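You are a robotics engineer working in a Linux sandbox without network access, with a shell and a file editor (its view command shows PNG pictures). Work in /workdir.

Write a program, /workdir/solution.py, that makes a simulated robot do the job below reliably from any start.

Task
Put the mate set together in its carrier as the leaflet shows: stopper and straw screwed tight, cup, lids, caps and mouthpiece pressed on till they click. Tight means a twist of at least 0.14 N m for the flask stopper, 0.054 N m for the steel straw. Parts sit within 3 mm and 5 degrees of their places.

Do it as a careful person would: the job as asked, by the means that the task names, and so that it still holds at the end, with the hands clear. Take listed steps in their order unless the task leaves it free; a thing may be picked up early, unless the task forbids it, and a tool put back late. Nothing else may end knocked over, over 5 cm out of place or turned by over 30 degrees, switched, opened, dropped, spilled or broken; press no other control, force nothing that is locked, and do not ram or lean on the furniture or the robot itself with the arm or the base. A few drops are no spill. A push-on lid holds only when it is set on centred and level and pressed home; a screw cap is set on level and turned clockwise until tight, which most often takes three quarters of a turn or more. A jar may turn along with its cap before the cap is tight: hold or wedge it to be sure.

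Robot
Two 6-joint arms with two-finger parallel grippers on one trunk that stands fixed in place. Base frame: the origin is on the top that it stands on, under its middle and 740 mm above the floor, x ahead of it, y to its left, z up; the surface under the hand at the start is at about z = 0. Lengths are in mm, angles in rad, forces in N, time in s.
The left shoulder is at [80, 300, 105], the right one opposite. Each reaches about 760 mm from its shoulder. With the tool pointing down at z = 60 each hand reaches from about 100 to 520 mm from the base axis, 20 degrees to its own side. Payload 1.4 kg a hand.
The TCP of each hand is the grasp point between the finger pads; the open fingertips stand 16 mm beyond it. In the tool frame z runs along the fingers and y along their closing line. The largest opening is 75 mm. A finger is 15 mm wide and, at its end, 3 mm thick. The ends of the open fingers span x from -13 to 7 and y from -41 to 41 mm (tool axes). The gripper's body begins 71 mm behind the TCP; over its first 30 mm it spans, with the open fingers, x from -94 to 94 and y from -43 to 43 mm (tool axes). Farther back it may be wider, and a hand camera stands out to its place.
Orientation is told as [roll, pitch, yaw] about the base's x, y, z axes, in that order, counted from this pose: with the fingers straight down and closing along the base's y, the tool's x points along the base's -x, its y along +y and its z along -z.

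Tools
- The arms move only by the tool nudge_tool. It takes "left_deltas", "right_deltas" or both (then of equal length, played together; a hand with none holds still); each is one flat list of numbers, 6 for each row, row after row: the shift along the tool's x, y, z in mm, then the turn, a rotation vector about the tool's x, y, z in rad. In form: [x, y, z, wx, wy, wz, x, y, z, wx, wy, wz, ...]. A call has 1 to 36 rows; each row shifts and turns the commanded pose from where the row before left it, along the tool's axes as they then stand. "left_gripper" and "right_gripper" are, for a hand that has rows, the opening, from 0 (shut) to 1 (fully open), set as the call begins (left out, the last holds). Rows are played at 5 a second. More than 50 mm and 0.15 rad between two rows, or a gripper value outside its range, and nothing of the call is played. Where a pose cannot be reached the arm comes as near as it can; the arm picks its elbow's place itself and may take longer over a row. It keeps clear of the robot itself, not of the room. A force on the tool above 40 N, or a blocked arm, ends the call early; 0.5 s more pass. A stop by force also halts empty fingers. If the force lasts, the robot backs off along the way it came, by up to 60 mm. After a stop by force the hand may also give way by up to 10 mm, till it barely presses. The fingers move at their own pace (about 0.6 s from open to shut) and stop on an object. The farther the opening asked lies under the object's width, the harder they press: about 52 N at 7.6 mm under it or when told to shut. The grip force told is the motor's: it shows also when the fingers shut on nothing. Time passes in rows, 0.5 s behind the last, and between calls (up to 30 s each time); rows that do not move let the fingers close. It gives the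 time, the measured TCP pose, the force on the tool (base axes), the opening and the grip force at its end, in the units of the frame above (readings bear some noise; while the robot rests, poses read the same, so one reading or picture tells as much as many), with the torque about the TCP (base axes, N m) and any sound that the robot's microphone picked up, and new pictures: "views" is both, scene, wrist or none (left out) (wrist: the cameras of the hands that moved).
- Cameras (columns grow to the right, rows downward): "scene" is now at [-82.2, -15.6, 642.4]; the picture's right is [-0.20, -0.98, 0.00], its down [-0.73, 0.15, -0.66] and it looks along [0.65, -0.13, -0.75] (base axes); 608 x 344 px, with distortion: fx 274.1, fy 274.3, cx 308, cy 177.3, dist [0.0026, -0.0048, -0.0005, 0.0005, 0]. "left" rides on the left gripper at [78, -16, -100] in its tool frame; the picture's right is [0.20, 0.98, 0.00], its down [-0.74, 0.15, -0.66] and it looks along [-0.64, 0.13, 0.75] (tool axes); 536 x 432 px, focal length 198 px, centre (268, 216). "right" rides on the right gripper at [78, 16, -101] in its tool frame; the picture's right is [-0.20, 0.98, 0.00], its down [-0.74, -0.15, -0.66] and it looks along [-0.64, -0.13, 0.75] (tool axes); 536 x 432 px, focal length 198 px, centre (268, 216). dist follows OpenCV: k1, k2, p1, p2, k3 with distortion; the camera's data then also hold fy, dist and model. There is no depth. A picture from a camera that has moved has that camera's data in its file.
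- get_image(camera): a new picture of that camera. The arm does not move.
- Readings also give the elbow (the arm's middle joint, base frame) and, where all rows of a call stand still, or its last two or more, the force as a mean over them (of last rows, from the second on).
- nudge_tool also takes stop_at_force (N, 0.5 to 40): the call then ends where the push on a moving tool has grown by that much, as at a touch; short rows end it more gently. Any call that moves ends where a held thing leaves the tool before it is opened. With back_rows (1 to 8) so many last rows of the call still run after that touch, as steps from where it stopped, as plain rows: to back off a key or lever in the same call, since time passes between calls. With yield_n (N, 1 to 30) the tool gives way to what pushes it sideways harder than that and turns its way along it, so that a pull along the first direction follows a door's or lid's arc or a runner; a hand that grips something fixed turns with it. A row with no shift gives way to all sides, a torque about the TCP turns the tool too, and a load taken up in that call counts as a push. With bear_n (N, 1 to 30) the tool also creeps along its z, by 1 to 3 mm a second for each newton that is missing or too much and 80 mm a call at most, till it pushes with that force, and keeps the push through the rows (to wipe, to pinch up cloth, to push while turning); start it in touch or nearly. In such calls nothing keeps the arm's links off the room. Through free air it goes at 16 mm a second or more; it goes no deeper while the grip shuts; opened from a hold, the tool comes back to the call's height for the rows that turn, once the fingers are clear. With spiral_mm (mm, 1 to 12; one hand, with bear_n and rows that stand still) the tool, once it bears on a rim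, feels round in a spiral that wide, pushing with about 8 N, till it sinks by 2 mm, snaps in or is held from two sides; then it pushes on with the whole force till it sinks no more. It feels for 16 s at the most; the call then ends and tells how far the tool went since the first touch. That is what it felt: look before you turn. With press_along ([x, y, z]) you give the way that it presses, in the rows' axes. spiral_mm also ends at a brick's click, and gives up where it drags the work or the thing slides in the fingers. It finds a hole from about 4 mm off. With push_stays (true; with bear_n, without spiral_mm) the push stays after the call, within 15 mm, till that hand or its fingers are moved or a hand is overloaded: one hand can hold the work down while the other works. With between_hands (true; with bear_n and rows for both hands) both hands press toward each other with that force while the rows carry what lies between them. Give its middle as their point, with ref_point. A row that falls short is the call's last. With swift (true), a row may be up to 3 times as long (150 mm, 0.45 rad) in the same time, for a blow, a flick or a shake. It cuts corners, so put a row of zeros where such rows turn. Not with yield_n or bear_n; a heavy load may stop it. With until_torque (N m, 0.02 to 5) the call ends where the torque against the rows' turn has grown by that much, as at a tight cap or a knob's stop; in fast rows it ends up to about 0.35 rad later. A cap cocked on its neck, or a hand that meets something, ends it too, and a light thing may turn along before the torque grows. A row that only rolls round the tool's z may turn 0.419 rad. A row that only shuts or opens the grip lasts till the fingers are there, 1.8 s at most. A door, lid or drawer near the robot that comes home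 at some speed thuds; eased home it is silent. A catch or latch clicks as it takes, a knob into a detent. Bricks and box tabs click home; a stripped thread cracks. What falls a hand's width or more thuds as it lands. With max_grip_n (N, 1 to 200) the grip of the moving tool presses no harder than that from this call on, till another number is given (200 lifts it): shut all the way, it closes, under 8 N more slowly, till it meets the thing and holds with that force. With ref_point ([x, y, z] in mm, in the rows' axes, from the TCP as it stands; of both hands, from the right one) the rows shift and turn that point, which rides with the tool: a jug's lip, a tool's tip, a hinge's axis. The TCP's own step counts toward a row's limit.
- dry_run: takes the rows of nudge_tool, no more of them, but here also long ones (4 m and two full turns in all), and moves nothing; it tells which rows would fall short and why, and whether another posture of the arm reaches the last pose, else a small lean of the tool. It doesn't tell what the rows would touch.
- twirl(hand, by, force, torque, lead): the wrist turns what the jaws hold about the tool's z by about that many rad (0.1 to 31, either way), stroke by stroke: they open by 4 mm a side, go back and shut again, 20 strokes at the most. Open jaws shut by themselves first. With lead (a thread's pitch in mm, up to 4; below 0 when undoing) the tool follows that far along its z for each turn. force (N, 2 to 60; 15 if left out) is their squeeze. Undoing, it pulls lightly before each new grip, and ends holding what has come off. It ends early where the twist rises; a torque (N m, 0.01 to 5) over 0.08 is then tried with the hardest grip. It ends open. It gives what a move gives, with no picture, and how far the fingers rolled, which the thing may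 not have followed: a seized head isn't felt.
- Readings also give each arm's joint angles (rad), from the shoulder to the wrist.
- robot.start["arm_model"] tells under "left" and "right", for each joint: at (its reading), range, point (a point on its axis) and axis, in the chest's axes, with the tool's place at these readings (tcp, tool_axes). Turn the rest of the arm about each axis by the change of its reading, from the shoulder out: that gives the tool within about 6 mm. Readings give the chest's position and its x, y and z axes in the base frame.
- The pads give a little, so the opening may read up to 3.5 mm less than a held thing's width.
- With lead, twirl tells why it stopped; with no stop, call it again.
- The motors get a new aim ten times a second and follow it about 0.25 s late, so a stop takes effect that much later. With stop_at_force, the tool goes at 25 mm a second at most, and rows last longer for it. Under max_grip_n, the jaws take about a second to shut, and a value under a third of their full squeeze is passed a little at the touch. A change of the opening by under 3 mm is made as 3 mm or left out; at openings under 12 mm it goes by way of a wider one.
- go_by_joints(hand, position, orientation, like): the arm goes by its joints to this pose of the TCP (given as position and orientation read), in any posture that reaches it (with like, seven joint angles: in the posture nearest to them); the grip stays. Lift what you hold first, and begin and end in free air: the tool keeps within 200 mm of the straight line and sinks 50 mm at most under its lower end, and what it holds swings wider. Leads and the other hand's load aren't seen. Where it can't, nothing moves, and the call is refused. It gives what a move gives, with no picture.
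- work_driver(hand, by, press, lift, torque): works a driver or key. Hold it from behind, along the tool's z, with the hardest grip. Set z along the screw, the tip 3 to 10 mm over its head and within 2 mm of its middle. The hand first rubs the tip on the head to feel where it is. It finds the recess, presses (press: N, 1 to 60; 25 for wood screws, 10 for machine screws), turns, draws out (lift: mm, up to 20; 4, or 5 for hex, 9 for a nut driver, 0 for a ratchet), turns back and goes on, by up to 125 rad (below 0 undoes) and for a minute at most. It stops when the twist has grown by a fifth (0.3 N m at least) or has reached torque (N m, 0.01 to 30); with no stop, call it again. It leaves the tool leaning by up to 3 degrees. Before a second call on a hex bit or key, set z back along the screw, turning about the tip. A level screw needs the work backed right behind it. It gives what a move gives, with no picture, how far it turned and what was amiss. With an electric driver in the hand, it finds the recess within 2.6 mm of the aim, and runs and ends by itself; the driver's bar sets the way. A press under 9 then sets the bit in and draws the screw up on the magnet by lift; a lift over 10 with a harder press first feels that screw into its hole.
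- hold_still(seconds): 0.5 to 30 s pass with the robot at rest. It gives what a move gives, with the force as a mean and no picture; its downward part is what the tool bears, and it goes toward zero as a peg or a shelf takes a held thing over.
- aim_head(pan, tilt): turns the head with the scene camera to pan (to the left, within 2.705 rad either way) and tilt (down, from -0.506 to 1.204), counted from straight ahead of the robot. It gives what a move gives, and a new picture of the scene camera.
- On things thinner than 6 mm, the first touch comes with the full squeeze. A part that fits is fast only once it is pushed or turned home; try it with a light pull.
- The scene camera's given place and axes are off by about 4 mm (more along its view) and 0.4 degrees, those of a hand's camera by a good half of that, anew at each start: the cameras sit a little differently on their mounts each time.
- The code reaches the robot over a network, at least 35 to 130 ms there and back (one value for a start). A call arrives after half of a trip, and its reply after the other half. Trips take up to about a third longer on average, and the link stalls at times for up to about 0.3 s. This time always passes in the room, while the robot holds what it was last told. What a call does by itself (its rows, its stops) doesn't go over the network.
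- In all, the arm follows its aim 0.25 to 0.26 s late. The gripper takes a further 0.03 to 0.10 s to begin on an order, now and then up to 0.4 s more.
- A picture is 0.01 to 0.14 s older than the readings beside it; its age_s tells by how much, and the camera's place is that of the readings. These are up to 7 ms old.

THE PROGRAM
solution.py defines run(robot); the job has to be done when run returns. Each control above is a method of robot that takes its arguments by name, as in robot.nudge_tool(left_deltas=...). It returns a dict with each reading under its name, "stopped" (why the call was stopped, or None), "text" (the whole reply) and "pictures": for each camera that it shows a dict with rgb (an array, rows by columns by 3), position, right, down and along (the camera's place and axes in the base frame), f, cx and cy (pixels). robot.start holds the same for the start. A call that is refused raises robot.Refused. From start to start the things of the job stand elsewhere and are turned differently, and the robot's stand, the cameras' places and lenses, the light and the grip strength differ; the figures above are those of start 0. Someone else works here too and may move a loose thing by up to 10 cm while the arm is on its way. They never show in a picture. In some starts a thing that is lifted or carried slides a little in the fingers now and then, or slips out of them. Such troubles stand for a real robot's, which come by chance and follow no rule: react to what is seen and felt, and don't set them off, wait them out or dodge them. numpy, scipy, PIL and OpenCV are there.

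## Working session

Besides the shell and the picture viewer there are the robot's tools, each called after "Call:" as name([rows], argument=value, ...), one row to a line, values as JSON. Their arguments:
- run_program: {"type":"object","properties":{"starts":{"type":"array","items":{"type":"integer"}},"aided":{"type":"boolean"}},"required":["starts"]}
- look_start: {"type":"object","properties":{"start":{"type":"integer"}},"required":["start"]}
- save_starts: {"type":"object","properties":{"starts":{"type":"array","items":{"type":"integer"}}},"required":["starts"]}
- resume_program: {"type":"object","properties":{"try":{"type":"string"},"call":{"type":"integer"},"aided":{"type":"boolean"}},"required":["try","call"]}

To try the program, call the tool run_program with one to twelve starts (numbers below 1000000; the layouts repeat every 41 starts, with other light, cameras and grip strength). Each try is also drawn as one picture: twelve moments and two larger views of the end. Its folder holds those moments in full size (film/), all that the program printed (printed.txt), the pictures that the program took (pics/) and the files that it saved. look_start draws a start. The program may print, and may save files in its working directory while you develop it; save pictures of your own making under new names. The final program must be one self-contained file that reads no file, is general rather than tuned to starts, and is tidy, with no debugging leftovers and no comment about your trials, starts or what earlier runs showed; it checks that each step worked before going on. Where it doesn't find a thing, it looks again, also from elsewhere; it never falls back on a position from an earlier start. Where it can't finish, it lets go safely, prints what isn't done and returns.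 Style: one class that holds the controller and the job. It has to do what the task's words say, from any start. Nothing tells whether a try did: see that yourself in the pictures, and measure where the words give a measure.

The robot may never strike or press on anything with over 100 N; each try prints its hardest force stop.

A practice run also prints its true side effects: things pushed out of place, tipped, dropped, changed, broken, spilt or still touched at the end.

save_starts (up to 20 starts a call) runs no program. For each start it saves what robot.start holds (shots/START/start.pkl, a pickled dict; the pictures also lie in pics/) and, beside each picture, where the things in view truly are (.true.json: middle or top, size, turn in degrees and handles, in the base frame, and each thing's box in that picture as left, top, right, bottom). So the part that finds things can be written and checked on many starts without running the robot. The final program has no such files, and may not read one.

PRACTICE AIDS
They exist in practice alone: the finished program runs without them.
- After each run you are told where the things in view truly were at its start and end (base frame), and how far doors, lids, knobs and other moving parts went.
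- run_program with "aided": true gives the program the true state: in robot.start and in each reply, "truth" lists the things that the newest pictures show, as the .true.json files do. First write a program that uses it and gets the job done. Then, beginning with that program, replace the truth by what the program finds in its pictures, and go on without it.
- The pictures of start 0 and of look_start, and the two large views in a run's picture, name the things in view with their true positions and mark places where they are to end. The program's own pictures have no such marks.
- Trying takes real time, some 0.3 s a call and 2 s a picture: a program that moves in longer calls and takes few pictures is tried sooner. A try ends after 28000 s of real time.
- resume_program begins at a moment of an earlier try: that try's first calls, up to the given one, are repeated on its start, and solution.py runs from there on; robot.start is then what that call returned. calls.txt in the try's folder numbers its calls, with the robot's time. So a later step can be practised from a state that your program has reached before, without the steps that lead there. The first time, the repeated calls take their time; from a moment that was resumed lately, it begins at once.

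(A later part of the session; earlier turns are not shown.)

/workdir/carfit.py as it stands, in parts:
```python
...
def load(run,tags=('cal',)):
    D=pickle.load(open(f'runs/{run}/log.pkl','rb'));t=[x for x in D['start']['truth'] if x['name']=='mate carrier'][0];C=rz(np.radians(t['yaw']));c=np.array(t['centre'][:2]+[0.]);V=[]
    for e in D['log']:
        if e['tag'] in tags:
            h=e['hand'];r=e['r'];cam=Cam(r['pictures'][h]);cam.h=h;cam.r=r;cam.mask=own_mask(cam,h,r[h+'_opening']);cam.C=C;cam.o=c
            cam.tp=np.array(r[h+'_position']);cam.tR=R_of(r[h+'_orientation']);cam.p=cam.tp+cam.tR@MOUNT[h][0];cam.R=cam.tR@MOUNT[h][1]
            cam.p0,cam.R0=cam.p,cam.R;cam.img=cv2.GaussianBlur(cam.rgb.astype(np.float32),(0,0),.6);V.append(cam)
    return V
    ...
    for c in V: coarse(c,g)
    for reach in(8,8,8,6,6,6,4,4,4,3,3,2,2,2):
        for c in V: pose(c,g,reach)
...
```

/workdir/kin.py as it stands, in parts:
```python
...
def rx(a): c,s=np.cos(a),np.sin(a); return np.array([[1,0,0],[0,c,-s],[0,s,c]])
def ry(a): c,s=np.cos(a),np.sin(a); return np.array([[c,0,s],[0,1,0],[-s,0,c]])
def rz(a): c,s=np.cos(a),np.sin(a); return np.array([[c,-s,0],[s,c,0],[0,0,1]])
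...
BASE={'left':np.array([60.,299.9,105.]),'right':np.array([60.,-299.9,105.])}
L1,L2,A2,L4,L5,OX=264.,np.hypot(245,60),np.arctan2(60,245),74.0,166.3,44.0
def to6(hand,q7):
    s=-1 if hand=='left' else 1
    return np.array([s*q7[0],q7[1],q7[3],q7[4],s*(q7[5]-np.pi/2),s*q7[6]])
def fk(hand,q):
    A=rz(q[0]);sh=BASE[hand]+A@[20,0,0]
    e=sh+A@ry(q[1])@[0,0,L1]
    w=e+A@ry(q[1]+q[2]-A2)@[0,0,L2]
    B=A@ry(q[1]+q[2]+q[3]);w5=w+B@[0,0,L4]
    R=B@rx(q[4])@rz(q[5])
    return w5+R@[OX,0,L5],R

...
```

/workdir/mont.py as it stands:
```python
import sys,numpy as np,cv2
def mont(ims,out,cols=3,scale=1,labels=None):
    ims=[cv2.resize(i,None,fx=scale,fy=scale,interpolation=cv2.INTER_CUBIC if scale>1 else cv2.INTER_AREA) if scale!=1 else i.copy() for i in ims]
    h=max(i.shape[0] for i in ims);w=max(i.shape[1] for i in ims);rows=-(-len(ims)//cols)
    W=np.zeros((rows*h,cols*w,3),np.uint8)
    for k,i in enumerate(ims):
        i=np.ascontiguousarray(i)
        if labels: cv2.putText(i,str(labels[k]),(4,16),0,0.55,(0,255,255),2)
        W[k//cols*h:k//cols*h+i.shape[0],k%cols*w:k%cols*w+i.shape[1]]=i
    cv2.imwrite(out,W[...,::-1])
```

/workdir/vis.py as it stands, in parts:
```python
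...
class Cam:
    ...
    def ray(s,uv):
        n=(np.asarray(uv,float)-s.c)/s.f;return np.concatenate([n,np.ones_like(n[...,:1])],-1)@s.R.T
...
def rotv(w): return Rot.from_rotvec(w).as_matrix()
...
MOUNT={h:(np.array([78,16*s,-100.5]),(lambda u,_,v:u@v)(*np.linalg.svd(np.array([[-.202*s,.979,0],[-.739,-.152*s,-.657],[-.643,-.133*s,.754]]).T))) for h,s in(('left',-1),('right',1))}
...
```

```bash
cd /workdir; sed -i 's/^G0=.*/G0=np.array([182,48,36,11,74,12.5,-125,-46,24.5,93,30,28,23,25.5,149.5,7.5,12.])/; s/for reach in(8,8,8,6,6,6,4,4,4,3,3,2,2,2)/for it,reach in enumerate((10,10,8,8,8,6,6,6,4,4,4,3,3,2,2,2))/; s/        g=joint(V,g,reach,\[.*/        if reach<4: g=joint(V,g,reach,list(range(1,17)));print(g)/' carfit.py; python3 carfit.py; cat > errfit.py <<'E'
import pickle
from vis import *
from scipy.optimize import least_squares
np.set_printoptions(precision=2,suppress=True,linewidth=200)
g,V=pickle.load(open('carfit.pkl','rb'))
def chain(h,q):
    A=rz(q[0]);sh=BASE[h]+A@[20,0,0];e=sh+A@ry(q[1])@[0,0,L1];w=e+A@ry(q[1]+q[2]-A2)@[0,0,L2];B=A@ry(q[1]+q[2]+q[3]);w5=w+B@[0,0,L4];R=B@rx(q[4])@rz(q[5])
    return [BASE[h],sh,e,w,w5,w5],[A[:,2],A[:,1],A[:,1],A[:,1],B[:,0],R[:,2]],R
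def grav(h,q):
    P,A,R=chain(h,q);M=[(1,1.47,(P[1]+P[2])/2),(2,.98,(P[2]+P[3])/2),(3,.47,P[4]),(4,.4,P[4]+R@[0,0,10]),(5,.55,P[4]+R@[3,0,85])]
    return np.array([sum(m*9.81e-3*np.cross(c-P[j],[0,0,-1])@A[j] for k,m,c in M if k>=j) for j in range(6)])
if __name__=='__main__':
 for blk in range(4):
    W=[v for v in V[24*blk:24*blk+24] if v[6]>.8];h=W[0][0];print('---',h,len(W))
    Q=[to6(h,v[1]) for v in W];G=[grav(h,q) for q in Q]
    print('read fk',np.std([fk(h,q)[0]-v[2] for q,v in zip(Q,W)],0))
    TR=[v[5]@MOUNT[h][1].T for v in W];TP=[v[4]-R@MOUNT[h][0] for v,R in zip(W,TR)]
    for name,free in dict(off=[],base=[6,7,8],grav=[16,17,18,19],gb=[6,7,8,16,17,18,19],gain=[22,23,24,25,26,27],gg=[16,17,18,19,22,23,24,25,26,27],all=[6,7,8,16,17,18,19,22,23,24,25,26,27]).items():
      free=list(range(6))+list(range(9,15))+free
      def res(y):
        out=[];x=np.zeros(28);x[free]=y
        for q,t,p,R in zip(Q,G,TP,TR):
            p2,R2=fk(h,q+np.radians(x[:6]+x[15:21]*t+x[22:28]*q));p2=p2+x[6:9]+R2@x[9:12];R2=R2@rotv(np.radians(x[12:15]))
            out.append(np.r_[p-p2,np.degrees(Rot.from_matrix(R@R2.T).as_rotvec())*4])
        return np.r_[np.ravel(out),x[9:12]*.3,x[12:15]*3]
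      s=least_squares(res,np.zeros(len(free)),loss='soft_l1');print(name,'%.1f'%s.cost,s.x[:6],s.x[6:9],s.x[12:],'rms',s.fun[:-6].reshape(-1,6).std(0)/[1,1,1,4,4,4])
E
python3 errfit.py
```

```text
[ 182.     47.64   34.37   10.96   70.94   12.21 -124.48  -46.08   24.26   92.55   29.84   27.8    22.8    25.36  147.52    5.96   12.05]
[ 182.     47.61   34.86   10.97   71.2    12.34 -124.41  -46.03   24.28   92.53   29.82   27.79   22.79   25.34  146.36    4.86   12.08]
[ 182.     47.61   34.74   10.97   71.06   12.42 -124.38  -45.99   24.3    92.57   29.81   27.79   22.78   25.33  146.61    5.11   12.09]
[ 182.     47.61   34.75   10.97   71.06   12.47 -124.37  -45.98   24.32   92.58   29.81   27.79   22.78   25.33  146.62    5.12   12.1 ]
[ 182.     47.61   34.75   10.98   71.05   12.49 -124.36  -45.97   24.33   92.58   29.81   27.79   22.78   25.33  146.61    5.12   12.11]
[0.91 0.91 0.86 0.77 0.87 0.8  0.8  0.85 0.63 0.81 0.63 0.86 0.81 0.9  0.88 0.72 0.51 0.74 0.57 0.43 0.87 0.84 0.85 0.93 0.9  0.89 0.87 0.94 0.75 0.9  0.95 0.86 0.87 0.85 0.89 0.91 0.92 0.67 0.88
 0.69 0.73 0.54 0.89 0.93 0.91 0.89 0.85 0.89 0.89 0.91 0.91 0.84 0.91 0.91 0.87 0.92 0.48 0.9  0.93 0.85 0.64 0.87 0.91 0.87 0.88 0.84 0.86 0.65 0.91 0.81 0.49 0.54 0.68 0.91 0.94 0.7  0.82 0.9
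 0.89 0.71 0.92 0.77 0.89 0.95 0.68 0.82 0.87 0.88 0.89 0.92 0.84 0.84 0.71 0.54 0.94 0.88]
--- left 15
read fk [0.32 0.22 0.21]
off 66.1 [ 1.74  1.38 -0.11  2.97 -0.43  3.41] [-0.46  1.18  1.63] [] rms [1.65 1.72 2.68 0.35 0.25 0.2 ]
base 25.2 [ 0.46 -0.62  1.04  4.06 -0.6   2.24] [ 0.46 -0.02 -1.86] [14.06 -7.43 -8.42] rms [1.08 0.62 1.27 0.14 0.24 0.17]
grav 52.0 [ 1.73  1.27 -8.65  4.01 -0.52  3.38] [-0.26  0.81  3.55] [ 0.03  1.53 -0.85  0.48] rms [1.64 1.54 1.46 0.46 0.23 0.17]
gb 18.6 [ 0.56 -1.44 -4.25  5.01 -0.6   2.33] [ 0.38 -0.22 -0.43] [ 13.71  -8.05 -10.08   0.11   0.88  -0.33   1.02] rms [1.1  0.54 0.65 0.14 0.23 0.14]
gain 53.4 [ 0.21  1.78 -2.36  2.17 -0.44  3.39] [ 0.64  0.52 -0.03] [-1.36  0.3   1.34  0.73 -0.4  -0.11] rms [1.81 0.99 1.41 0.46 0.27 0.3 ]
gg 43.1 [  0.95   6.49 -16.58   0.21  -0.43   3.41] [0.01 0.63 2.88] [-0.94  2.89  0.31  2.93 -0.7   7.67  0.51  2.8   0.68 -0.05] rms [1.55 1.25 1.1  0.37 0.28 0.23]
all 18.5 [ 0.59 -2.26 -2.99  5.01 -0.61  2.33] [ 0.38 -0.18 -0.47] [13.85 -8.37 -9.93  0.25  0.66 -0.24 -1.28  0.03 -1.    0.04 -0.08 -0.95 -0.01] rms [1.08 0.55 0.65 0.15 0.23 0.13]
--- right 19
read fk [0.19 0.15 0.18]
off 63.1 [-0.38 -1.11  1.93 -1.45  0.13  3.73] [-3.39 -2.17 -3.35] [] rms [1.41 1.47 1.33 0.32 0.36 0.14]
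base 34.1 [ 0.1   0.11 -1.64  0.8   0.2   4.17] [-3.19 -1.93  0.68] [-1.88 -4.22 -8.5 ] rms [0.83 0.41 0.57 0.27 0.39 0.14]
grav 35.0 [-0.28 -1.63  1.07 -0.86  0.19  3.83] [-3.52 -2.41  0.03] [0.21 0.03 0.59 2.67] rms [1.01 0.86 0.7  0.22 0.28 0.17]
gb 23.7 [ 0.18 -0.5  -3.41  1.44  0.22  4.26] [-3.32 -1.85  0.53] [ 0.51 -2.96 -9.43  0.09  0.37 -0.36  2.2 ] rms [0.86 0.42 0.64 0.18 0.26 0.16]
gain 37.0 [-0.31 -0.49 -0.19 -0.7   0.22  3.83] [-3.32 -2.22 -0.19] [ 0.01  1.68  0.72  0.07 -1.09 -0.03] rms [1.11 0.96 0.67 0.22 0.29 0.17]
gg 31.9 [-0.35  1.36 -0.97 -2.27  0.21  3.83] [-2.85 -2.49  0.13] [-0.4   0.27  0.71 12.65  0.1   4.61  0.42  0.96  4.75 -0.04] rms [1.05 0.8  0.59 0.2  0.28 0.15]
all 21.2 [ 0.19  1.81 -3.76  4.02  0.19  4.22] [-2.78 -1.89  1.89] [ -0.32  -3.53 -11.73  -0.33   0.01  -0.89  10.63  -0.06   2.87   0.54  -1.31   3.82  -0.02] rms [0.91 0.39 0.56 0.13 0.26 0.14]
--- left 19
read fk [0.18 0.21 0.32]
off 66.2 [1.23 0.83 1.69 0.55 0.68 0.31] [-3.54  0.39 -1.75] [] rms [1.47 1.41 1.56 0.22 0.36 0.28]
base 38.3 [-0.02  0.96  1.07  1.17  0.87 -0.82] [-3.23 -1.49 -1.58] [ 8.72  5.29 -1.73] rms [0.79 0.6  1.24 0.17 0.34 0.26]
grav 64.1 [1.19 0.48 1.58 0.6  0.64 0.26] [-3.91  0.35 -0.9 ] [0.05 0.01 0.27 0.71] rms [1.44 1.4  1.54 0.19 0.36 0.27]
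gb 36.8 [-0.03  0.51  0.34  1.25  0.84 -0.83] [-3.27 -1.52 -1.27] [ 9.01  4.64 -1.87  0.05  0.16  0.02  0.28] rms [0.82 0.57 1.18 0.14 0.34 0.26]
gain 63.9 [1.45 0.71 1.58 1.21 0.65 0.3 ] [-3.97  0.22 -0.46] [ 0.22  0.4  -0.01 -0.33 -0.29  0.03] rms [1.34 1.46 1.58 0.18 0.36 0.27]
gg 60.4 [ 1.44 -1.98  4.2   0.15  0.63  0.34] [-4.36  0.02 -1.35] [  0.5   -0.52   0.6  -15.54   0.16  -3.21   0.23   0.09  -6.87   0.02] rms [1.5  1.34 1.53 0.22 0.33 0.22]
all 34.6 [ 0.03 -2.51  4.06 -1.21  0.83 -0.84] [-3.46 -1.5  -1.63] [ 8.88  4.95  2.35  0.61 -0.38  0.83 -7.04  0.05 -4.1   0.17  0.77 -3.09 -0.05] rms [0.76 0.53 1.17 0.15 0.33 0.24]
--- right 17
read fk [0.17 0.19 0.14]
off 39.0 [-1.45  0.45  0.72  0.7  -1.38 -1.77] [ 1.35 -0.41  2.92] [] rms [1.59 0.93 1.02 0.12 0.63 0.18]
base 29.8 [-0.69  0.12  0.33  1.44 -1.35 -1.06] [1.81 0.03 0.66] [ 5.4  -0.93 -4.64] rms [1.17 0.62 0.86 0.08 0.57 0.18]
grav 38.7 [-1.43  0.44  0.09  0.62 -1.37 -1.76] [ 1.38 -0.46  2.61] [ 0.    0.14  0.01 -0.47] rms [1.62 0.88 1.   0.14 0.62 0.18]
gb 28.4 [-0.64 -0.34  0.87  0.83 -1.35 -1.02] [1.85 0.05 0.42] [ 6.   -0.63 -2.27  0.07  0.05  0.19 -0.21] rms [1.26 0.51 0.81 0.09 0.57 0.18]
gain 37.4 [-1.29  0.49  0.54  0.75 -1.37 -1.8 ] [ 1.41 -0.52  2.4 ] [-0.17  0.07  0.15 -0.12  0.14  0.13] rms [1.68 0.81 1.   0.13 0.61 0.18]
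gg 37.2 [-1.28  0.35  0.27  0.63 -1.35 -1.81] [ 1.25 -0.43  2.36] [ 0.03  0.06 -0.01 -5.6  -0.18 -0.16  0.13 -0.   -2.36  0.14] rms [1.71 0.82 0.98 0.13 0.6  0.17]
all 27.1 [-0.7  -1.69  1.98  0.47 -1.36 -1.06] [1.9  0.07 0.42] [ 6.29 -0.59 -1.3   0.33 -0.19  0.31  1.96  0.11 -1.82  0.21  0.09  1.03  0.16] rms [1.2  0.54 0.81 0.1  0.55 0.17]
```

```bash
cd /workdir; cat > errfit2.py <<'E'
from errfit import *
for blk in range(4):
    A=V[24*blk:24*blk+24];h=A[0][0];QA=np.array([to6(h,v[1]) for v in A]);D=np.sign(np.diff(QA,axis=0,prepend=QA[:1]*0));k=[i for i in range(1,24) if A[i][6]>.8]
    W=[A[i] for i in k];D=D[k];print('---',h,len(W))
    Q=QA[k];G=[grav(h,q) for q in Q]
    TR=[v[5]@MOUNT[h][1].T for v in W];TP=[v[4]-R@MOUNT[h][0] for v,R in zip(W,TR)]
    for name,free in dict(base=[],dir=[22,23,24,25,26,27],sg=[28,29,30],grav=[16,17,18,19],all=[16,17,18,19,22,23,24,25,26,27,28,29,30]).items():
      free=list(range(15))+free
      def res(y):
        out=[];x=np.zeros(31);x[free]=y
        for q,t,d,p,R in zip(Q,G,D,TP,TR):
            p2,R2=fk(h,q+np.radians(x[:6]+x[15:21]*t+x[22:28]*d+np.r_[0,x[28]*np.tanh(t[1]/.5),0,x[29]*np.tanh(t[3]/.1),x[30]*np.tanh(t[4]/.1),0]));p2=p2+x[6:9]+R2@x[9:12];R2=R2@rotv(np.radians(x[12:15]))
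            out.append(np.r_[p-p2,np.degrees(Rot.from_matrix(R@R2.T).as_rotvec())*4])
        return np.r_[np.ravel(out),x[9:12]*.3,x[12:15]*3]
      s=least_squares(res,np.zeros(len(free)),loss='soft_l1');print(name,'%.1f'%s.cost,s.x[:6],s.x[6:9],s.x[9:12],s.x[15:],'rms',s.fun[:-6].reshape(-1,6).std(0)/[1,1,1,4,4,4])
      if name=='base' and blk in(1,3):
        for q,t,d,r in zip(Q,G,D,s.fun[:-6].reshape(-1,6)):
            P,Ax,R=chain(h,q);p=fk(h,q)[0];J=np.array([np.r_[np.cross(a,p-c)*np.pi/180,a*4] for a,c in zip(Ax,P)]).T
            print('  ',np.linalg.solve(J,r),t[1:5],d,r/[1,1,1,4,4,4])
E
python3 errfit2.py
```

```text
--- left 14
base 24.0 [ 0.41 -0.71  0.93  4.27 -0.62  2.21] [14.53 -7.93 -9.27] [ 0.61  0.04 -1.89] [] rms [1.07 0.65 1.31 0.14 0.24 0.17]
dir 19.5 [ 0.29 -0.5   0.91  4.04 -0.65  2.13] [14.92 -6.69 -8.08] [ 0.98 -0.4  -1.77] [-0.13  0.09  0.05 -0.   -0.01 -0.12] rms [0.69 0.31 1.13 0.14 0.23 0.22]
sg 21.9 [     0.48 -22828.43      1.12    -42.69     -0.57      2.29] [14.39 -8.74 -8.46] [ 0.67  0.13 -1.03] [22827.55    47.01     0.17] rms [1.09 0.63 1.25 0.13 0.23 0.15]
grav 18.0 [ 0.5  -1.42 -4.31  5.11 -0.61  2.3 ] [ 14.01  -8.01 -10.35] [ 0.42 -0.2  -0.41] [ 0.11  0.88 -0.36  1.06] rms [1.12 0.56 0.67 0.14 0.23 0.14]
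all 13.4 [     0.29 -15095.43     -4.87    103.25     -0.68      2.11] [14.38 -5.55 -9.97] [ 0.86 -0.7  -0.38] [    0.04     0.89     0.03    -1.62    -0.15     0.07     0.03     0.02     0.02    -0.12 15094.99   -98.45     0.42] rms [0.57 0.41 0.61 0.11 0.21 0.2 ]
--- right 18
base 32.6 [ 0.08  0.12 -1.7   0.81  0.11  4.14] [-1.82 -4.38 -8.59] [-3.11 -1.93  0.76] [] rms [0.87 0.41 0.58 0.28 0.39 0.14]
   [ 0.35 -0.13  0.27 -0.09  0.25  0.53] [2.44 4.82 0.18 0.04] [ 1.  1. -1. -1.  1. -1.] [-1.13  0.12 -0.7  -0.21 -0.01 -0.2 ]
   [ 0.39 -0.5   0.61 -0.43  0.23  0.24] [0.69 5.07 0.58 0.08] [-1. -1.  1. -1. -1.  1.] [-0.76  0.51 -1.4  -0.04 -0.3   0.09]
   [-0.04 -0.17  0.19 -0.16 -0.08 -0.06] [ 0.68  4.95  0.66 -0.01] [ 1.  1. -1.  1.  1.  1.] [-0.07  0.   -0.35  0.12 -0.08  0.05]
   [-0.3   0.57 -0.31  0.1  -0.06 -0.09] [2.21 4.91 0.6  0.1 ] [ 1.  1. -1.  1. -1. -1.] [ 1.83 -0.46 -0.54 -0.1   0.33 -0.19]
   [ 0.24 -0.06 -0.09  0.03  0.31  0.26] [0.63 4.81 0.45 0.02] [ 1. -1.  1.  1.  1.  1.] [ 0.11 -0.02  0.44 -0.07 -0.23 -0.1 ]
   [-0.23 -0.03 -0.09  0.01 -0.46 -0.19] [ 6.57  4.72  0.04 -0.11] [ 1.  1. -1.  1.  1. -1.] [ 0.09  0.07  0.1   0.3   0.35 -0.03]
   [ 0.19  0.59 -0.41  0.31  0.16 -0.09] [3.11 4.96 0.3  0.06] [-1. -1.  1. -1. -1.  1.] [ 0.53  0.39 -0.31 -0.33  0.39  0.24]
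   [-0.12  0.4  -0.51  0.46 -0.12  0.09] [ 4.42  4.95  0.26 -0.04] [ 1.  1. -1. -1.  1. -1.] [ 0.25  0.14  0.57 -0.16  0.34 -0.18]
   [ 0.12  0.3  -0.22  0.31  0.13  0.02] [2.83 5.19 0.5  0.04] [-1. -1.  1. -1. -1.  1.] [-0.3  -0.05 -0.28 -0.32  0.25  0.06]
   [-0.15 -0.05 -0.02 -0.12 -0.17 -0.21] [ 0.14  4.84  0.84 -0.08] [ 1. -1. -1.  1.  1. -1.] [ 0.3   0.22  0.41  0.15 -0.05  0.11]
   [ 0.66 -0.79  0.74 -0.33  0.79  0.68] [4.57 4.74 0.05 0.06] [-1.  1. -1.  1. -1.  1.] [-2.47  0.1  -0.61 -0.6  -0.56 -0.04]
   [ 0.09 -1.11  0.6  -0.42  0.15  0.02] [-0.82  4.71  0.8   0.  ] [ 1. -1.  1. -1.  1.  1.] [-0.83 -1.07 -0.09  0.55 -0.76 -0.01]
   [-0.14 -0.66  0.32 -0.28 -0.04 -0.08] [-0.69  5.17  0.94 -0.  ] [ 1. -1.  1. -1.  1.  1.] [-0.15 -0.56  0.4   0.37 -0.5  -0.04]
   [-0.18  0.25 -0.48  0.32 -0.3  -0.2 ] [ 2.93  4.9   0.33 -0.2 ] [ 1.  1. -1.  1.  1.  1.] [ 0.06  0.26  1.01 -0.05  0.3   0.06]
   [-0.03  0.23 -0.37  0.2  -0.23 -0.29] [ 2.9   4.82  0.25 -0.11] [-1.  1.  0.  1. -1. -1.] [0.15 0.61 0.8  0.06 0.21 0.28]
   [-0.3   0.19 -0.21  0.16 -0.23 -0.1 ] [ 1.42  5.1   0.52 -0.13] [ 1. -1.  1. -1.  1. -1.] [ 0.33 -0.25  0.27 -0.01  0.25 -0.13]
   [-1.99 -0.54  0.39 -0.33 -1.58 -1.51] [-2.35  4.59  1.1   0.06] [-1. -1.  1.  1. -1. -1.] [ 0.95 -0.52  0.09  0.37 -0.68  0.18]
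   [-0.19  0.44 -0.43  0.4  -0.29  0.01] [ 3.59  5.08  0.4  -0.14] [ 1.  1. -1. -1.  1.  1.] [ 0.13  0.17 -0.06 -0.12  0.48 -0.12]
dir 27.4 [ 0.17 -0.03 -1.62  0.91  0.1   4.18] [-1.2  -3.95 -9.06] [-3.43 -2.23  0.33] [-0.15  0.07 -0.04 -0.1  -0.15 -0.  ] rms [0.75 0.38 0.64 0.21 0.37 0.1 ]
sg 20.4 [ 0.09 -0.72 -0.99  0.53  0.19  4.16] [-0.29 -2.92 -6.65] [-3.14 -1.96  1.  ] [0.45 0.17 0.28] rms [0.86 0.33 0.67 0.14 0.22 0.16]
grav 23.1 [ 0.16 -0.51 -3.39  1.43  0.2   4.23] [ 0.41 -2.85 -9.43] [-3.16 -1.94  0.54] [ 0.09  0.36 -0.36  1.95] rms [0.87 0.41 0.64 0.19 0.27 0.16]
all 17.3 [ 0.16 -0.88 -0.44  0.49  0.19  4.18] [-0.05 -2.71 -6.18] [-3.44 -2.22  0.57] [ 0.05 -0.06  0.12  0.63 -0.11 -0.03 -0.02 -0.06 -0.04 -0.03  0.38  0.01  0.22] rms [0.77 0.34 0.6  0.13 0.22 0.11]
--- left 18
base 33.5 [-0.05  1.02  1.04  1.11  0.85 -0.82] [ 8.47  5.76 -1.24] [-3.12 -1.45 -1.07] [] rms [0.63 0.62 1.25 0.17 0.29 0.27]
dir 30.0 [-0.07  1.3   0.5   1.34  0.82 -0.8 ] [ 7.54  6.52 -1.79] [-3.05 -1.21 -0.55] [-0.1   0.08  0.12  0.01  0.02 -0.05] rms [0.66 0.46 1.18 0.16 0.3  0.23]
sg 33.1 [-0.04 14.1   1.04  0.83  0.84 -0.81] [ 8.43  5.67 -0.85] [-3.22 -1.44 -0.66] [-13.08   0.35   0.12] rms [0.63 0.66 1.24 0.17 0.28 0.26]
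grav 31.7 [-0.1   0.47  0.31  1.19  0.8  -0.86] [ 9.01  4.98 -1.29] [-3.17 -1.49 -0.59] [0.06 0.16 0.09 0.42] rms [0.68 0.56 1.15 0.15 0.3  0.27]
all 25.9 [ -0.13 311.98   0.28   2.01   0.74  -0.87] [ 8.24  5.61 -1.77] [-3.33 -1.29 -0.26] [   0.15    0.09    0.05   -0.63   -0.07   -0.06    0.12    0.03    0.08   -0.03 -311.82   -0.6     0.33] rms [0.74 0.43 0.91 0.15 0.27 0.23]
--- right 17
base 29.8 [-0.69  0.12  0.33  1.44 -1.35 -1.06] [ 5.4  -0.93 -4.64] [1.81 0.03 0.66] [] rms [1.17 0.62 0.86 0.08 0.57 0.18]
   [ 0.03 -0.25  0.22 -0.07  0.09  0.07] [ 4.45  5.02  0.36 -0.17] [ 1.  1. -1.  1.  1.  1.] [-0.38 -0.59  0.15  0.07 -0.13 -0.05]
   [ 0.14 -0.16  0.25 -0.02  0.15  0.42] [ 3.59  4.86  0.19 -0.19] [ 1. -1.  1.  1.  1.  1.] [-0.47 -0.46 -0.49  0.04 -0.13 -0.27]
   [-0.17  0.21 -0.34  0.18 -0.26 -0.1 ] [ 2.91  5.05  0.7  -0.03] [ 1. -1.  1. -1.  1.  1.] [0.46 0.22 0.67 0.12 0.14 0.04]
   [-0.1   0.16  0.02  0.04 -0.1  -0.02] [ 6.28  4.84  0.16 -0.06] [ 1.  1. -1.  1.  1.  1.] [ 0.2  -0.21 -0.89 -0.15  0.18 -0.07]
   [ 0.45 -0.03 -0.07  0.09  0.13  0.25] [ 0.67  4.79  0.52 -0.04] [-1. -1.  1.  1. -1. -1.] [-0.83  0.65  0.36 -0.01 -0.05  0.18]
   [-0.14 -0.2   0.28 -0.16 -0.17 -0.43] [ 0.94  5.49  0.9  -0.13] [ 1. -1.  1. -1.  1.  1.] [ 0.02 -0.71 -0.83 -0.11 -0.07  0.28]
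   [ 0.14 -0.2   0.39 -0.14  0.17  0.08] [ 3.83  5.06  0.38 -0.1 ] [ 1.  1. -1.  1.  1.  1.] [-0.56 -0.81 -0.96 -0.09 -0.12  0.02]
   [ 0.23 -0.24  0.13  0.01  0.16  0.19] [ 1.37  4.95  0.42 -0.03] [-1. -1.  1.  1. -1. -1.] [-0.74 -0.2   0.01  0.01 -0.15  0.  ]
   [ 0.86 -0.23  0.17 -0.63  0.33  0.68] [0.18 4.9  0.51 0.24] [-1. -1.  1. -1. -1.  1.] [ 0.09  1.81 -0.03 -0.01 -0.35  0.21]
   [ 0.1  -0.07 -0.06  0.05  0.26  0.42] [1.76 5.04 0.42 0.05] [ 1.  1. -1. -1.  1.  1.] [ 0.35 -0.21  0.35 -0.08 -0.11 -0.38]
   [ 0.03  0.27 -0.16 -0.06  0.22  0.31] [4.64 4.89 0.22 0.03] [ 1.  1. -1.  1. -1. -1.] [ 0.93  0.35 -0.38 -0.17 -0.06 -0.31]
   [ 0.39 -0.2   0.12 -0.09  0.3   0.16] [2.55 5.26 0.63 0.02] [-1. -1.  1. -1.  1.  1.] [-0.72  0.6   0.25 -0.08 -0.25  0.12]
   [ 0.28 -0.22  0.28 -0.15  0.21  0.11] [ 2.9   5.14  0.64 -0.05] [ 1.  1. -1.  1.  1.  1.] [-0.83  0.1  -0.39 -0.02 -0.17  0.08]
   [-1.01  2.79 -2.74  2.07 -1.11 -0.6 ] [2.44 5.08 0.39 0.06] [-1. -1.  1. -1. -1.  1.] [ 4.17  0.44  2.88  0.06  2.25 -0.15]
   [-0.2   0.48 -0.61  0.39 -0.2  -0.14] [4.13 5.07 0.65 0.05] [ 1.  1. -1.  1. -1. -1.] [ 1.14  0.08  0.54 -0.04  0.26  0.01]
   [ 0.18 -0.34  0.35 -0.19  0.26  0.26] [ 3.01  4.99  0.44 -0.01] [ 1. -1.  1. -1.  1.  1.] [-0.46 -0.45 -0.31  0.05 -0.26 -0.14]
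   [-0.2   0.34 -0.43  0.26 -0.25 -0.26] [4.97 5.01 0.33 0.04] [-1.  1. -1. -1. -1. -1.] [0.9  0.08 0.47 0.08 0.23 0.11]
dir 28.1 [-0.62  0.11  0.66  1.12 -1.34 -1.01] [ 5.23 -1.05 -3.79] [ 1.73 -0.14  0.13] [-0.08  0.08  0.04  0.04  0.02 -0.02] rms [1.25 0.55 0.83 0.08 0.58 0.17]
sg 29.2 [-0.63 -0.33  0.45  2.67 -1.31 -1.  ] [ 5.71 -0.79 -5.  ] [ 1.8  -0.06 -0.09] [ 0.42 -1.31 -0.04] rms [1.19 0.65 0.88 0.08 0.56 0.18]
grav 28.4 [-0.64 -0.34  0.87  0.83 -1.35 -1.02] [ 6.   -0.63 -2.27] [1.85 0.05 0.42] [ 0.07  0.05  0.19 -0.21] rms [1.26 0.51 0.81 0.09 0.57 0.18]
all 26.8 [-0.55 -0.31  0.84  1.55 -1.33 -0.94] [ 5.68 -0.88 -1.82] [ 1.73 -0.23  0.5 ] [ 0.06  0.06  0.38 -1.25 -0.07  0.04  0.04  0.07  0.03 -0.01  0.06 -0.94  0.25] rms [1.25 0.43 0.84 0.09 0.58 0.16]
```

```bash
cd /workdir
mkdir -p src; cat > src/10_geometry.py <<'E'
"""Puts the mate set together in its carrier, in the order of the leaflet.

One Kalman filter holds the errors of both arms, of the three cameras and the places of all things.  It is fed by
fitting the known shapes of the things to the edges in the pictures.  Hand poses are (x, y, z, yaw, tilt) in the
corrected base frame; lengths are in mm and angles in rad.
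"""
from types import SimpleNamespace

import cv2
import numpy as np
from scipy.spatial import ConvexHull
from scipy.spatial.transform import Rotation

DEG = np.pi / 180
UP = np.array([0.0, 0.0, 1.0])


# ---------------------------------------------------------------------------------------------------------- geometry

def unit(v):
    return v / (np.linalg.norm(v, axis=-1, keepdims=True) + 1e-12)


def spin(axis, angle):
    """Rotation matrices about the x (0), y (1) or z (2) axis."""
    i, j = (axis + 1) % 3, (axis + 2) % 3
    m = np.zeros(np.shape(angle) + (3, 3))
    m[..., axis, axis] = 1
    m[..., i, i] = m[..., j, j] = np.cos(angle)
    m[..., j, i] = np.sin(angle)
    m[..., i, j] = -m[..., j, i]
    return m


def frame(position=(0, 0, 0), axes=None):
    """4 x 4 frames from positions and rotation matrices."""
    position = np.asarray(position, float)
    t = np.zeros(position.shape[:-1] + (4, 4))
    t[..., :3, :3] = np.eye(3) if axes is None else axes
    t[..., :3, 3] = position
    t[..., 3, 3] = 1
    return t


def standing(x, y, yaw=0.0):
    return frame([x, y, 0], spin(2, yaw))


def displaced(step):
    """The frames of shifts followed by rotation vectors."""
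    return frame(step[..., :3], Rotation.from_rotvec(step[..., 3:]).as_matrix())


def rotation_vector(axes):
    return Rotation.from_matrix(axes).as_rotvec()


def to_world(t, points):
    return np.asarray(points, float) @ t[:3, :3].T + t[:3, 3]


def to_local(t, points):
    return (np.asarray(points, float) - t[:3, 3]) @ t[:3, :3]


def heading(t):
    return np.arctan2(t[1, 0], t[0, 0])


def wrapped(angle, period=2 * np.pi):
    return (angle + period / 2) % period - period / 2


def squared_up(axes):
    u, _, v = np.linalg.svd(axes)
    return u @ v


def corners(low, high):
    return np.array([[x, y, z] for x in (low[0], high[0]) for y in (low[1], high[1]) for z in (low[2], high[2])], float)


# --------------------------------------------------------------------------------------------------------- the robot

HANDS = {"left": 1, "right": -1}
OTHER = {"left": "right", "right": "left"}
FINGERS_DOWN = np.diag([-1.0, 1.0, -1.0])
UPPER_ARM, FOREARM, CRANK = 264.0, np.hypot(245, 60), np.arctan2(60, 245)
WRIST_LINK, TOOL_OFFSET = 74.0, np.array([44.0, 0.0, 166.3])
JOINT_LOW = np.array([-2.0, -1.536, 0.35, -1.536, -1.536, -2.059])
JOINT_HIGH = np.array([2.0, 2.059, 3.054, 1.536, 1.536, 2.059])
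WIDEST = 75.0
MOUNTS = {hand: frame([78, -16 * side, -100.5], squared_up(np.array(
    [[0.202 * side, 0.979, 0], [-0.739, 0.152 * side, -0.657], [-0.643, 0.133 * side, 0.754]]).T))
    for hand, side in HANDS.items()}


def arm_base(hand):
    return np.array([60.0, 299.9 * HANDS[hand], 105.0])


def tool_frame(pose):
    """Tool frames of poses (x, y, z, yaw, tilt); the tilt swings the fingers from straight down toward the yaw."""
    pose = np.asarray(pose, float)
    return frame(pose[..., :3], spin(2, pose[..., 3]) @ spin(1, -pose[..., 4]) @ FINGERS_DOWN)


def pose_of(t):
    yaw = np.arctan2(-t[0, 1], t[1, 1])
    along = t[0, 2] * np.cos(yaw) + t[1, 2] * np.sin(yaw)
    return np.r_[t[:3, 3], yaw, np.arctan2(along, -t[2, 2])]


def link_frames(hand, q):
    """Frames of the upper arm, the forearm, the wrist and the tool at the joint angles q."""
    swing = spin(2, q[..., 0])
    pitch = np.cumsum(q[..., 1:4], axis=-1)
    upper, fore, wrist = (swing @ spin(1, pitch[..., k]) for k in range(3))
    shoulder = arm_base(hand) + 20 * swing[..., 0]
    elbow = shoulder + UPPER_ARM * upper[..., 2]
    knuckle = elbow + fore @ [-60, 0, 245] + WRIST_LINK * wrist[..., 2]
    tool = wrist @ spin(0, q[..., 4]) @ spin(2, q[..., 5])
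    return frame(shoulder, upper), frame(elbow, fore), frame(knuckle, wrist), frame(knuckle + tool @ TOOL_OFFSET, tool)


def joint_angles(hand, t):
    """Joint angles for tool frames; beyond the arm's reach the elbow comes out stretched past its limit."""
    knuckle = t[..., :3, 3] - t[..., :3, :3] @ TOOL_OFFSET - arm_base(hand)
    swing = np.arctan2(knuckle[..., 1], knuckle[..., 0])
    m = spin(2, -swing) @ t[..., :3, :3]
    pitch = np.arctan2(m[..., 0, 2], m[..., 2, 2]) % (2 * np.pi)
    out = np.hypot(knuckle[..., 0], knuckle[..., 1]) - 20 - WRIST_LINK * np.sin(pitch)
    up = knuckle[..., 2] - WRIST_LINK * np.cos(pitch)
    bend = np.arccos(np.clip((out ** 2 + up ** 2 - UPPER_ARM ** 2 - FOREARM ** 2) / (2 * UPPER_ARM * FOREARM), -1, 1))
    lift = np.arctan2(out, up) - np.arctan2(FOREARM * np.sin(bend), UPPER_ARM + FOREARM * np.cos(bend))
    return np.stack([swing, lift, bend + CRANK, pitch - lift - bend - CRANK, -np.arcsin(np.clip(m[..., 1, 2], -1, 1)),
                     np.arctan2(m[..., 1, 0], m[..., 1, 1])], -1)


def gravity_loads(q):
    """The share of a typical load that each joint bears at the joint angles q."""
    pitch = np.cumsum(q[..., 1:4], axis=-1)
    wrist, elbow = np.sin(pitch[..., 2]), np.sin(pitch[..., 1] - CRANK)
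    none = np.zeros_like(wrist)
    return np.stack([none, 1.6 * np.sin(pitch[..., 0]) + elbow + 0.2 * wrist - 1.5, elbow + 0.2 * wrist - 1,
                     wrist - 0.4, np.tanh(8 * np.sin(q[..., 4])), none], -1)


def chain_of_balls(start, end, radius, count):
    return np.c_[np.linspace(start, end, count), np.full(count, radius)]


ARM_BALLS = (
    chain_of_balls([0, 0, 70], [0, 0, UPPER_ARM], 42, 6),
    np.r_[chain_of_balls([-25, 0, -5], [-60, 0, 0], 44, 2), chain_of_balls([-60, 0, 45], [-60, 0, 245], 36, 7)],
    np.r_[chain_of_balls([-70, 0, 0], [0, 0, 0], 37, 3), chain_of_balls([-25, 0, -40], [0, 0, -40], 34, 2)])
FINGER_BALLS = np.array([
    [6, 1.5, 12, 2.5], [0, 1.5, 14, 2.5], [-8, 1.5, 9, 2.5], [6, 2, 3, 3], [-4, 2, 2, 3], [-16, 2, -1, 3],
    [5, 3, -6, 3.5], [-8, 2.5, -8, 3.5], [-21, 2.5, -10, 3.5], [4, 4, -15, 4.5], [-11, 4, -17, 4.5], [-27, 4, -19, 4.5],
    [3, 6, -25, 6.5], [-13, 6, -27, 6.5], [-32, 6, -29, 6.5], [1, 9, -37, 9], [-18, 9, -39, 9], [-38, 9, -41, 9],
    [-1, 12, -54, 12.5], [-20, 12, -56, 12.5], [-38, 12, -58, 12.5], [-56, 12, -62, 12.5], [2, 17, -69, 9],
    [-70, 17, -70, 10]], float)
PALM_BALLS = np.array([[x, y, -78, 14] for x in (-4, -25, -46, -68) for y in (-38, -19, 0, 19, 38)]
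                      + [[-44, 0, -108, 33], [-44, 0, -138, 33]], float)
FINGER_BLOCKS = (
    np.array([[9, 0, 13], [0, 0, 17], [-9, 0, 11], [-20, 0, -2], [9, 2, 13], [0, 3, 17], [9, 7.5, -13], [9, 0, -13],
              [-27, 4, -13], [-27, 0, -13]], float),
    np.array([[9, 7.5, -13], [9, 0, -13], [-27, 4, -13], [-27, 0, -13], [10, 24, -54], [10, 3, -56], [10, 24, -72],
              [10, 3, -72], [-68, 0, -72], [-68, 24, -72], [-46, 0, -37]], float))


def hand_balls(hand, opening):
    """Balls (x, y, z, radius) that cover the gripper and its camera, in the tool frame."""
    finger = FINGER_BALLS + [0, opening / 2, 0, 0]
    lens = MOUNTS[hand][:3, 3] - 10 * MOUNTS[hand][:3, 2]
    return np.r_[finger, finger * [1, -1, 1, 1], PALM_BALLS, chain_of_balls([-10, 0, -132], lens, 9, 6), [np.r_[lens, 22]]]


def prism(x, y, top, radius=0.0, length=0.0, width=0.0, yaw=0.0, foot=-1000.0):
    """An upright obstacle whose plan is a rectangle of these half sides, grown by the radius."""
    return [x, y, np.cos(yaw), np.sin(yaw), length, width, radius, foot, top]


def prism_gaps(points, radius, girth, prisms):
    """Gaps between prisms and balls; a ball with a girth is swept round a level circle of that radius."""
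    x, y, cos, sin, length, width, rounding, foot, top = np.asarray(prisms, np.float32).T
    points = points.astype(np.float32)
    dx, dy, z = points[..., 0, None] - x, points[..., 1, None] - y, points[..., 2, None]
    along, across = np.abs(dx * cos + dy * sin) - length, np.abs(dy * cos - dx * sin) - width
    level = np.hypot(np.maximum(along, 0), np.maximum(across, 0)) + np.minimum(np.maximum(along, across), 0)
    level -= rounding + girth[:, None].astype(np.float32)
    height = np.maximum(z - top, foot - z)
    gap = np.hypot(np.maximum(level, 0), np.maximum(height, 0)) + np.minimum(np.maximum(level, height), 0)
    return gap.min(-1) - radius

E
cat > /tmp/t.py <<'E'
exec(open('/workdir/src/10_geometry.py').read())
import kin
rng=np.random.default_rng(0)
q=rng.uniform(JOINT_LOW,JOINT_HIGH,(5,6))*.5+[0,0,.6,.6,0,0]
T=link_frames('left',q)[3];print(abs(joint_angles('left',T)-q).max(),T[0,:3,3],kin.fk('left',q[0])[0],pose_of(tool_frame([1,2,3,2.5,.4])))
E
PYTHONPATH=. python3 /tmp/t.py; python3 - <<'E'
import pickle,json
from vis import *
np.set_printoptions(precision=0,suppress=True,linewidth=200)
d=pickle.load(open('shots/0/start.pkl','rb'));c=Cam(d['pictures']['scene'])
C=rz(np.radians(-92));o=np.array([652,-155,0.])
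def on(u,ax,v):
    r=c.ray(np.array(u))@C;p=(c.p-o)@C;return p+r*(v-p[ax])/r[ax]
print(on([228.3,65.8],0,-210),on([228.3,65.8],2,265),on([243.8,165.3],2,0),on([369.3,152.3],2,0))
print('table far edge',on([150,132],2,0)@C.T+o,on([410,106],2,0)@C.T+o)
E
```

```text
[-210.   19.  280.] [-214.   50.  265.] [-217.  -92.    0.] [ 205. -100.    0.]
table far edge [807. 394.   0.] [ 772. -613.    0.]Traceback (most recent call last):
  File "/tmp/t.py", line 1, in <module>
    exec(open('/workdir/src/10_geometry.py').read())
    ~~~~^^^^^^^^^^^^^^^^^^^^^^^^^^^^^^^^^^^^^^^^^^^^
  File "<string>", line 9, in <module>
ModuleNotFoundError: No module named 'cv2'
```

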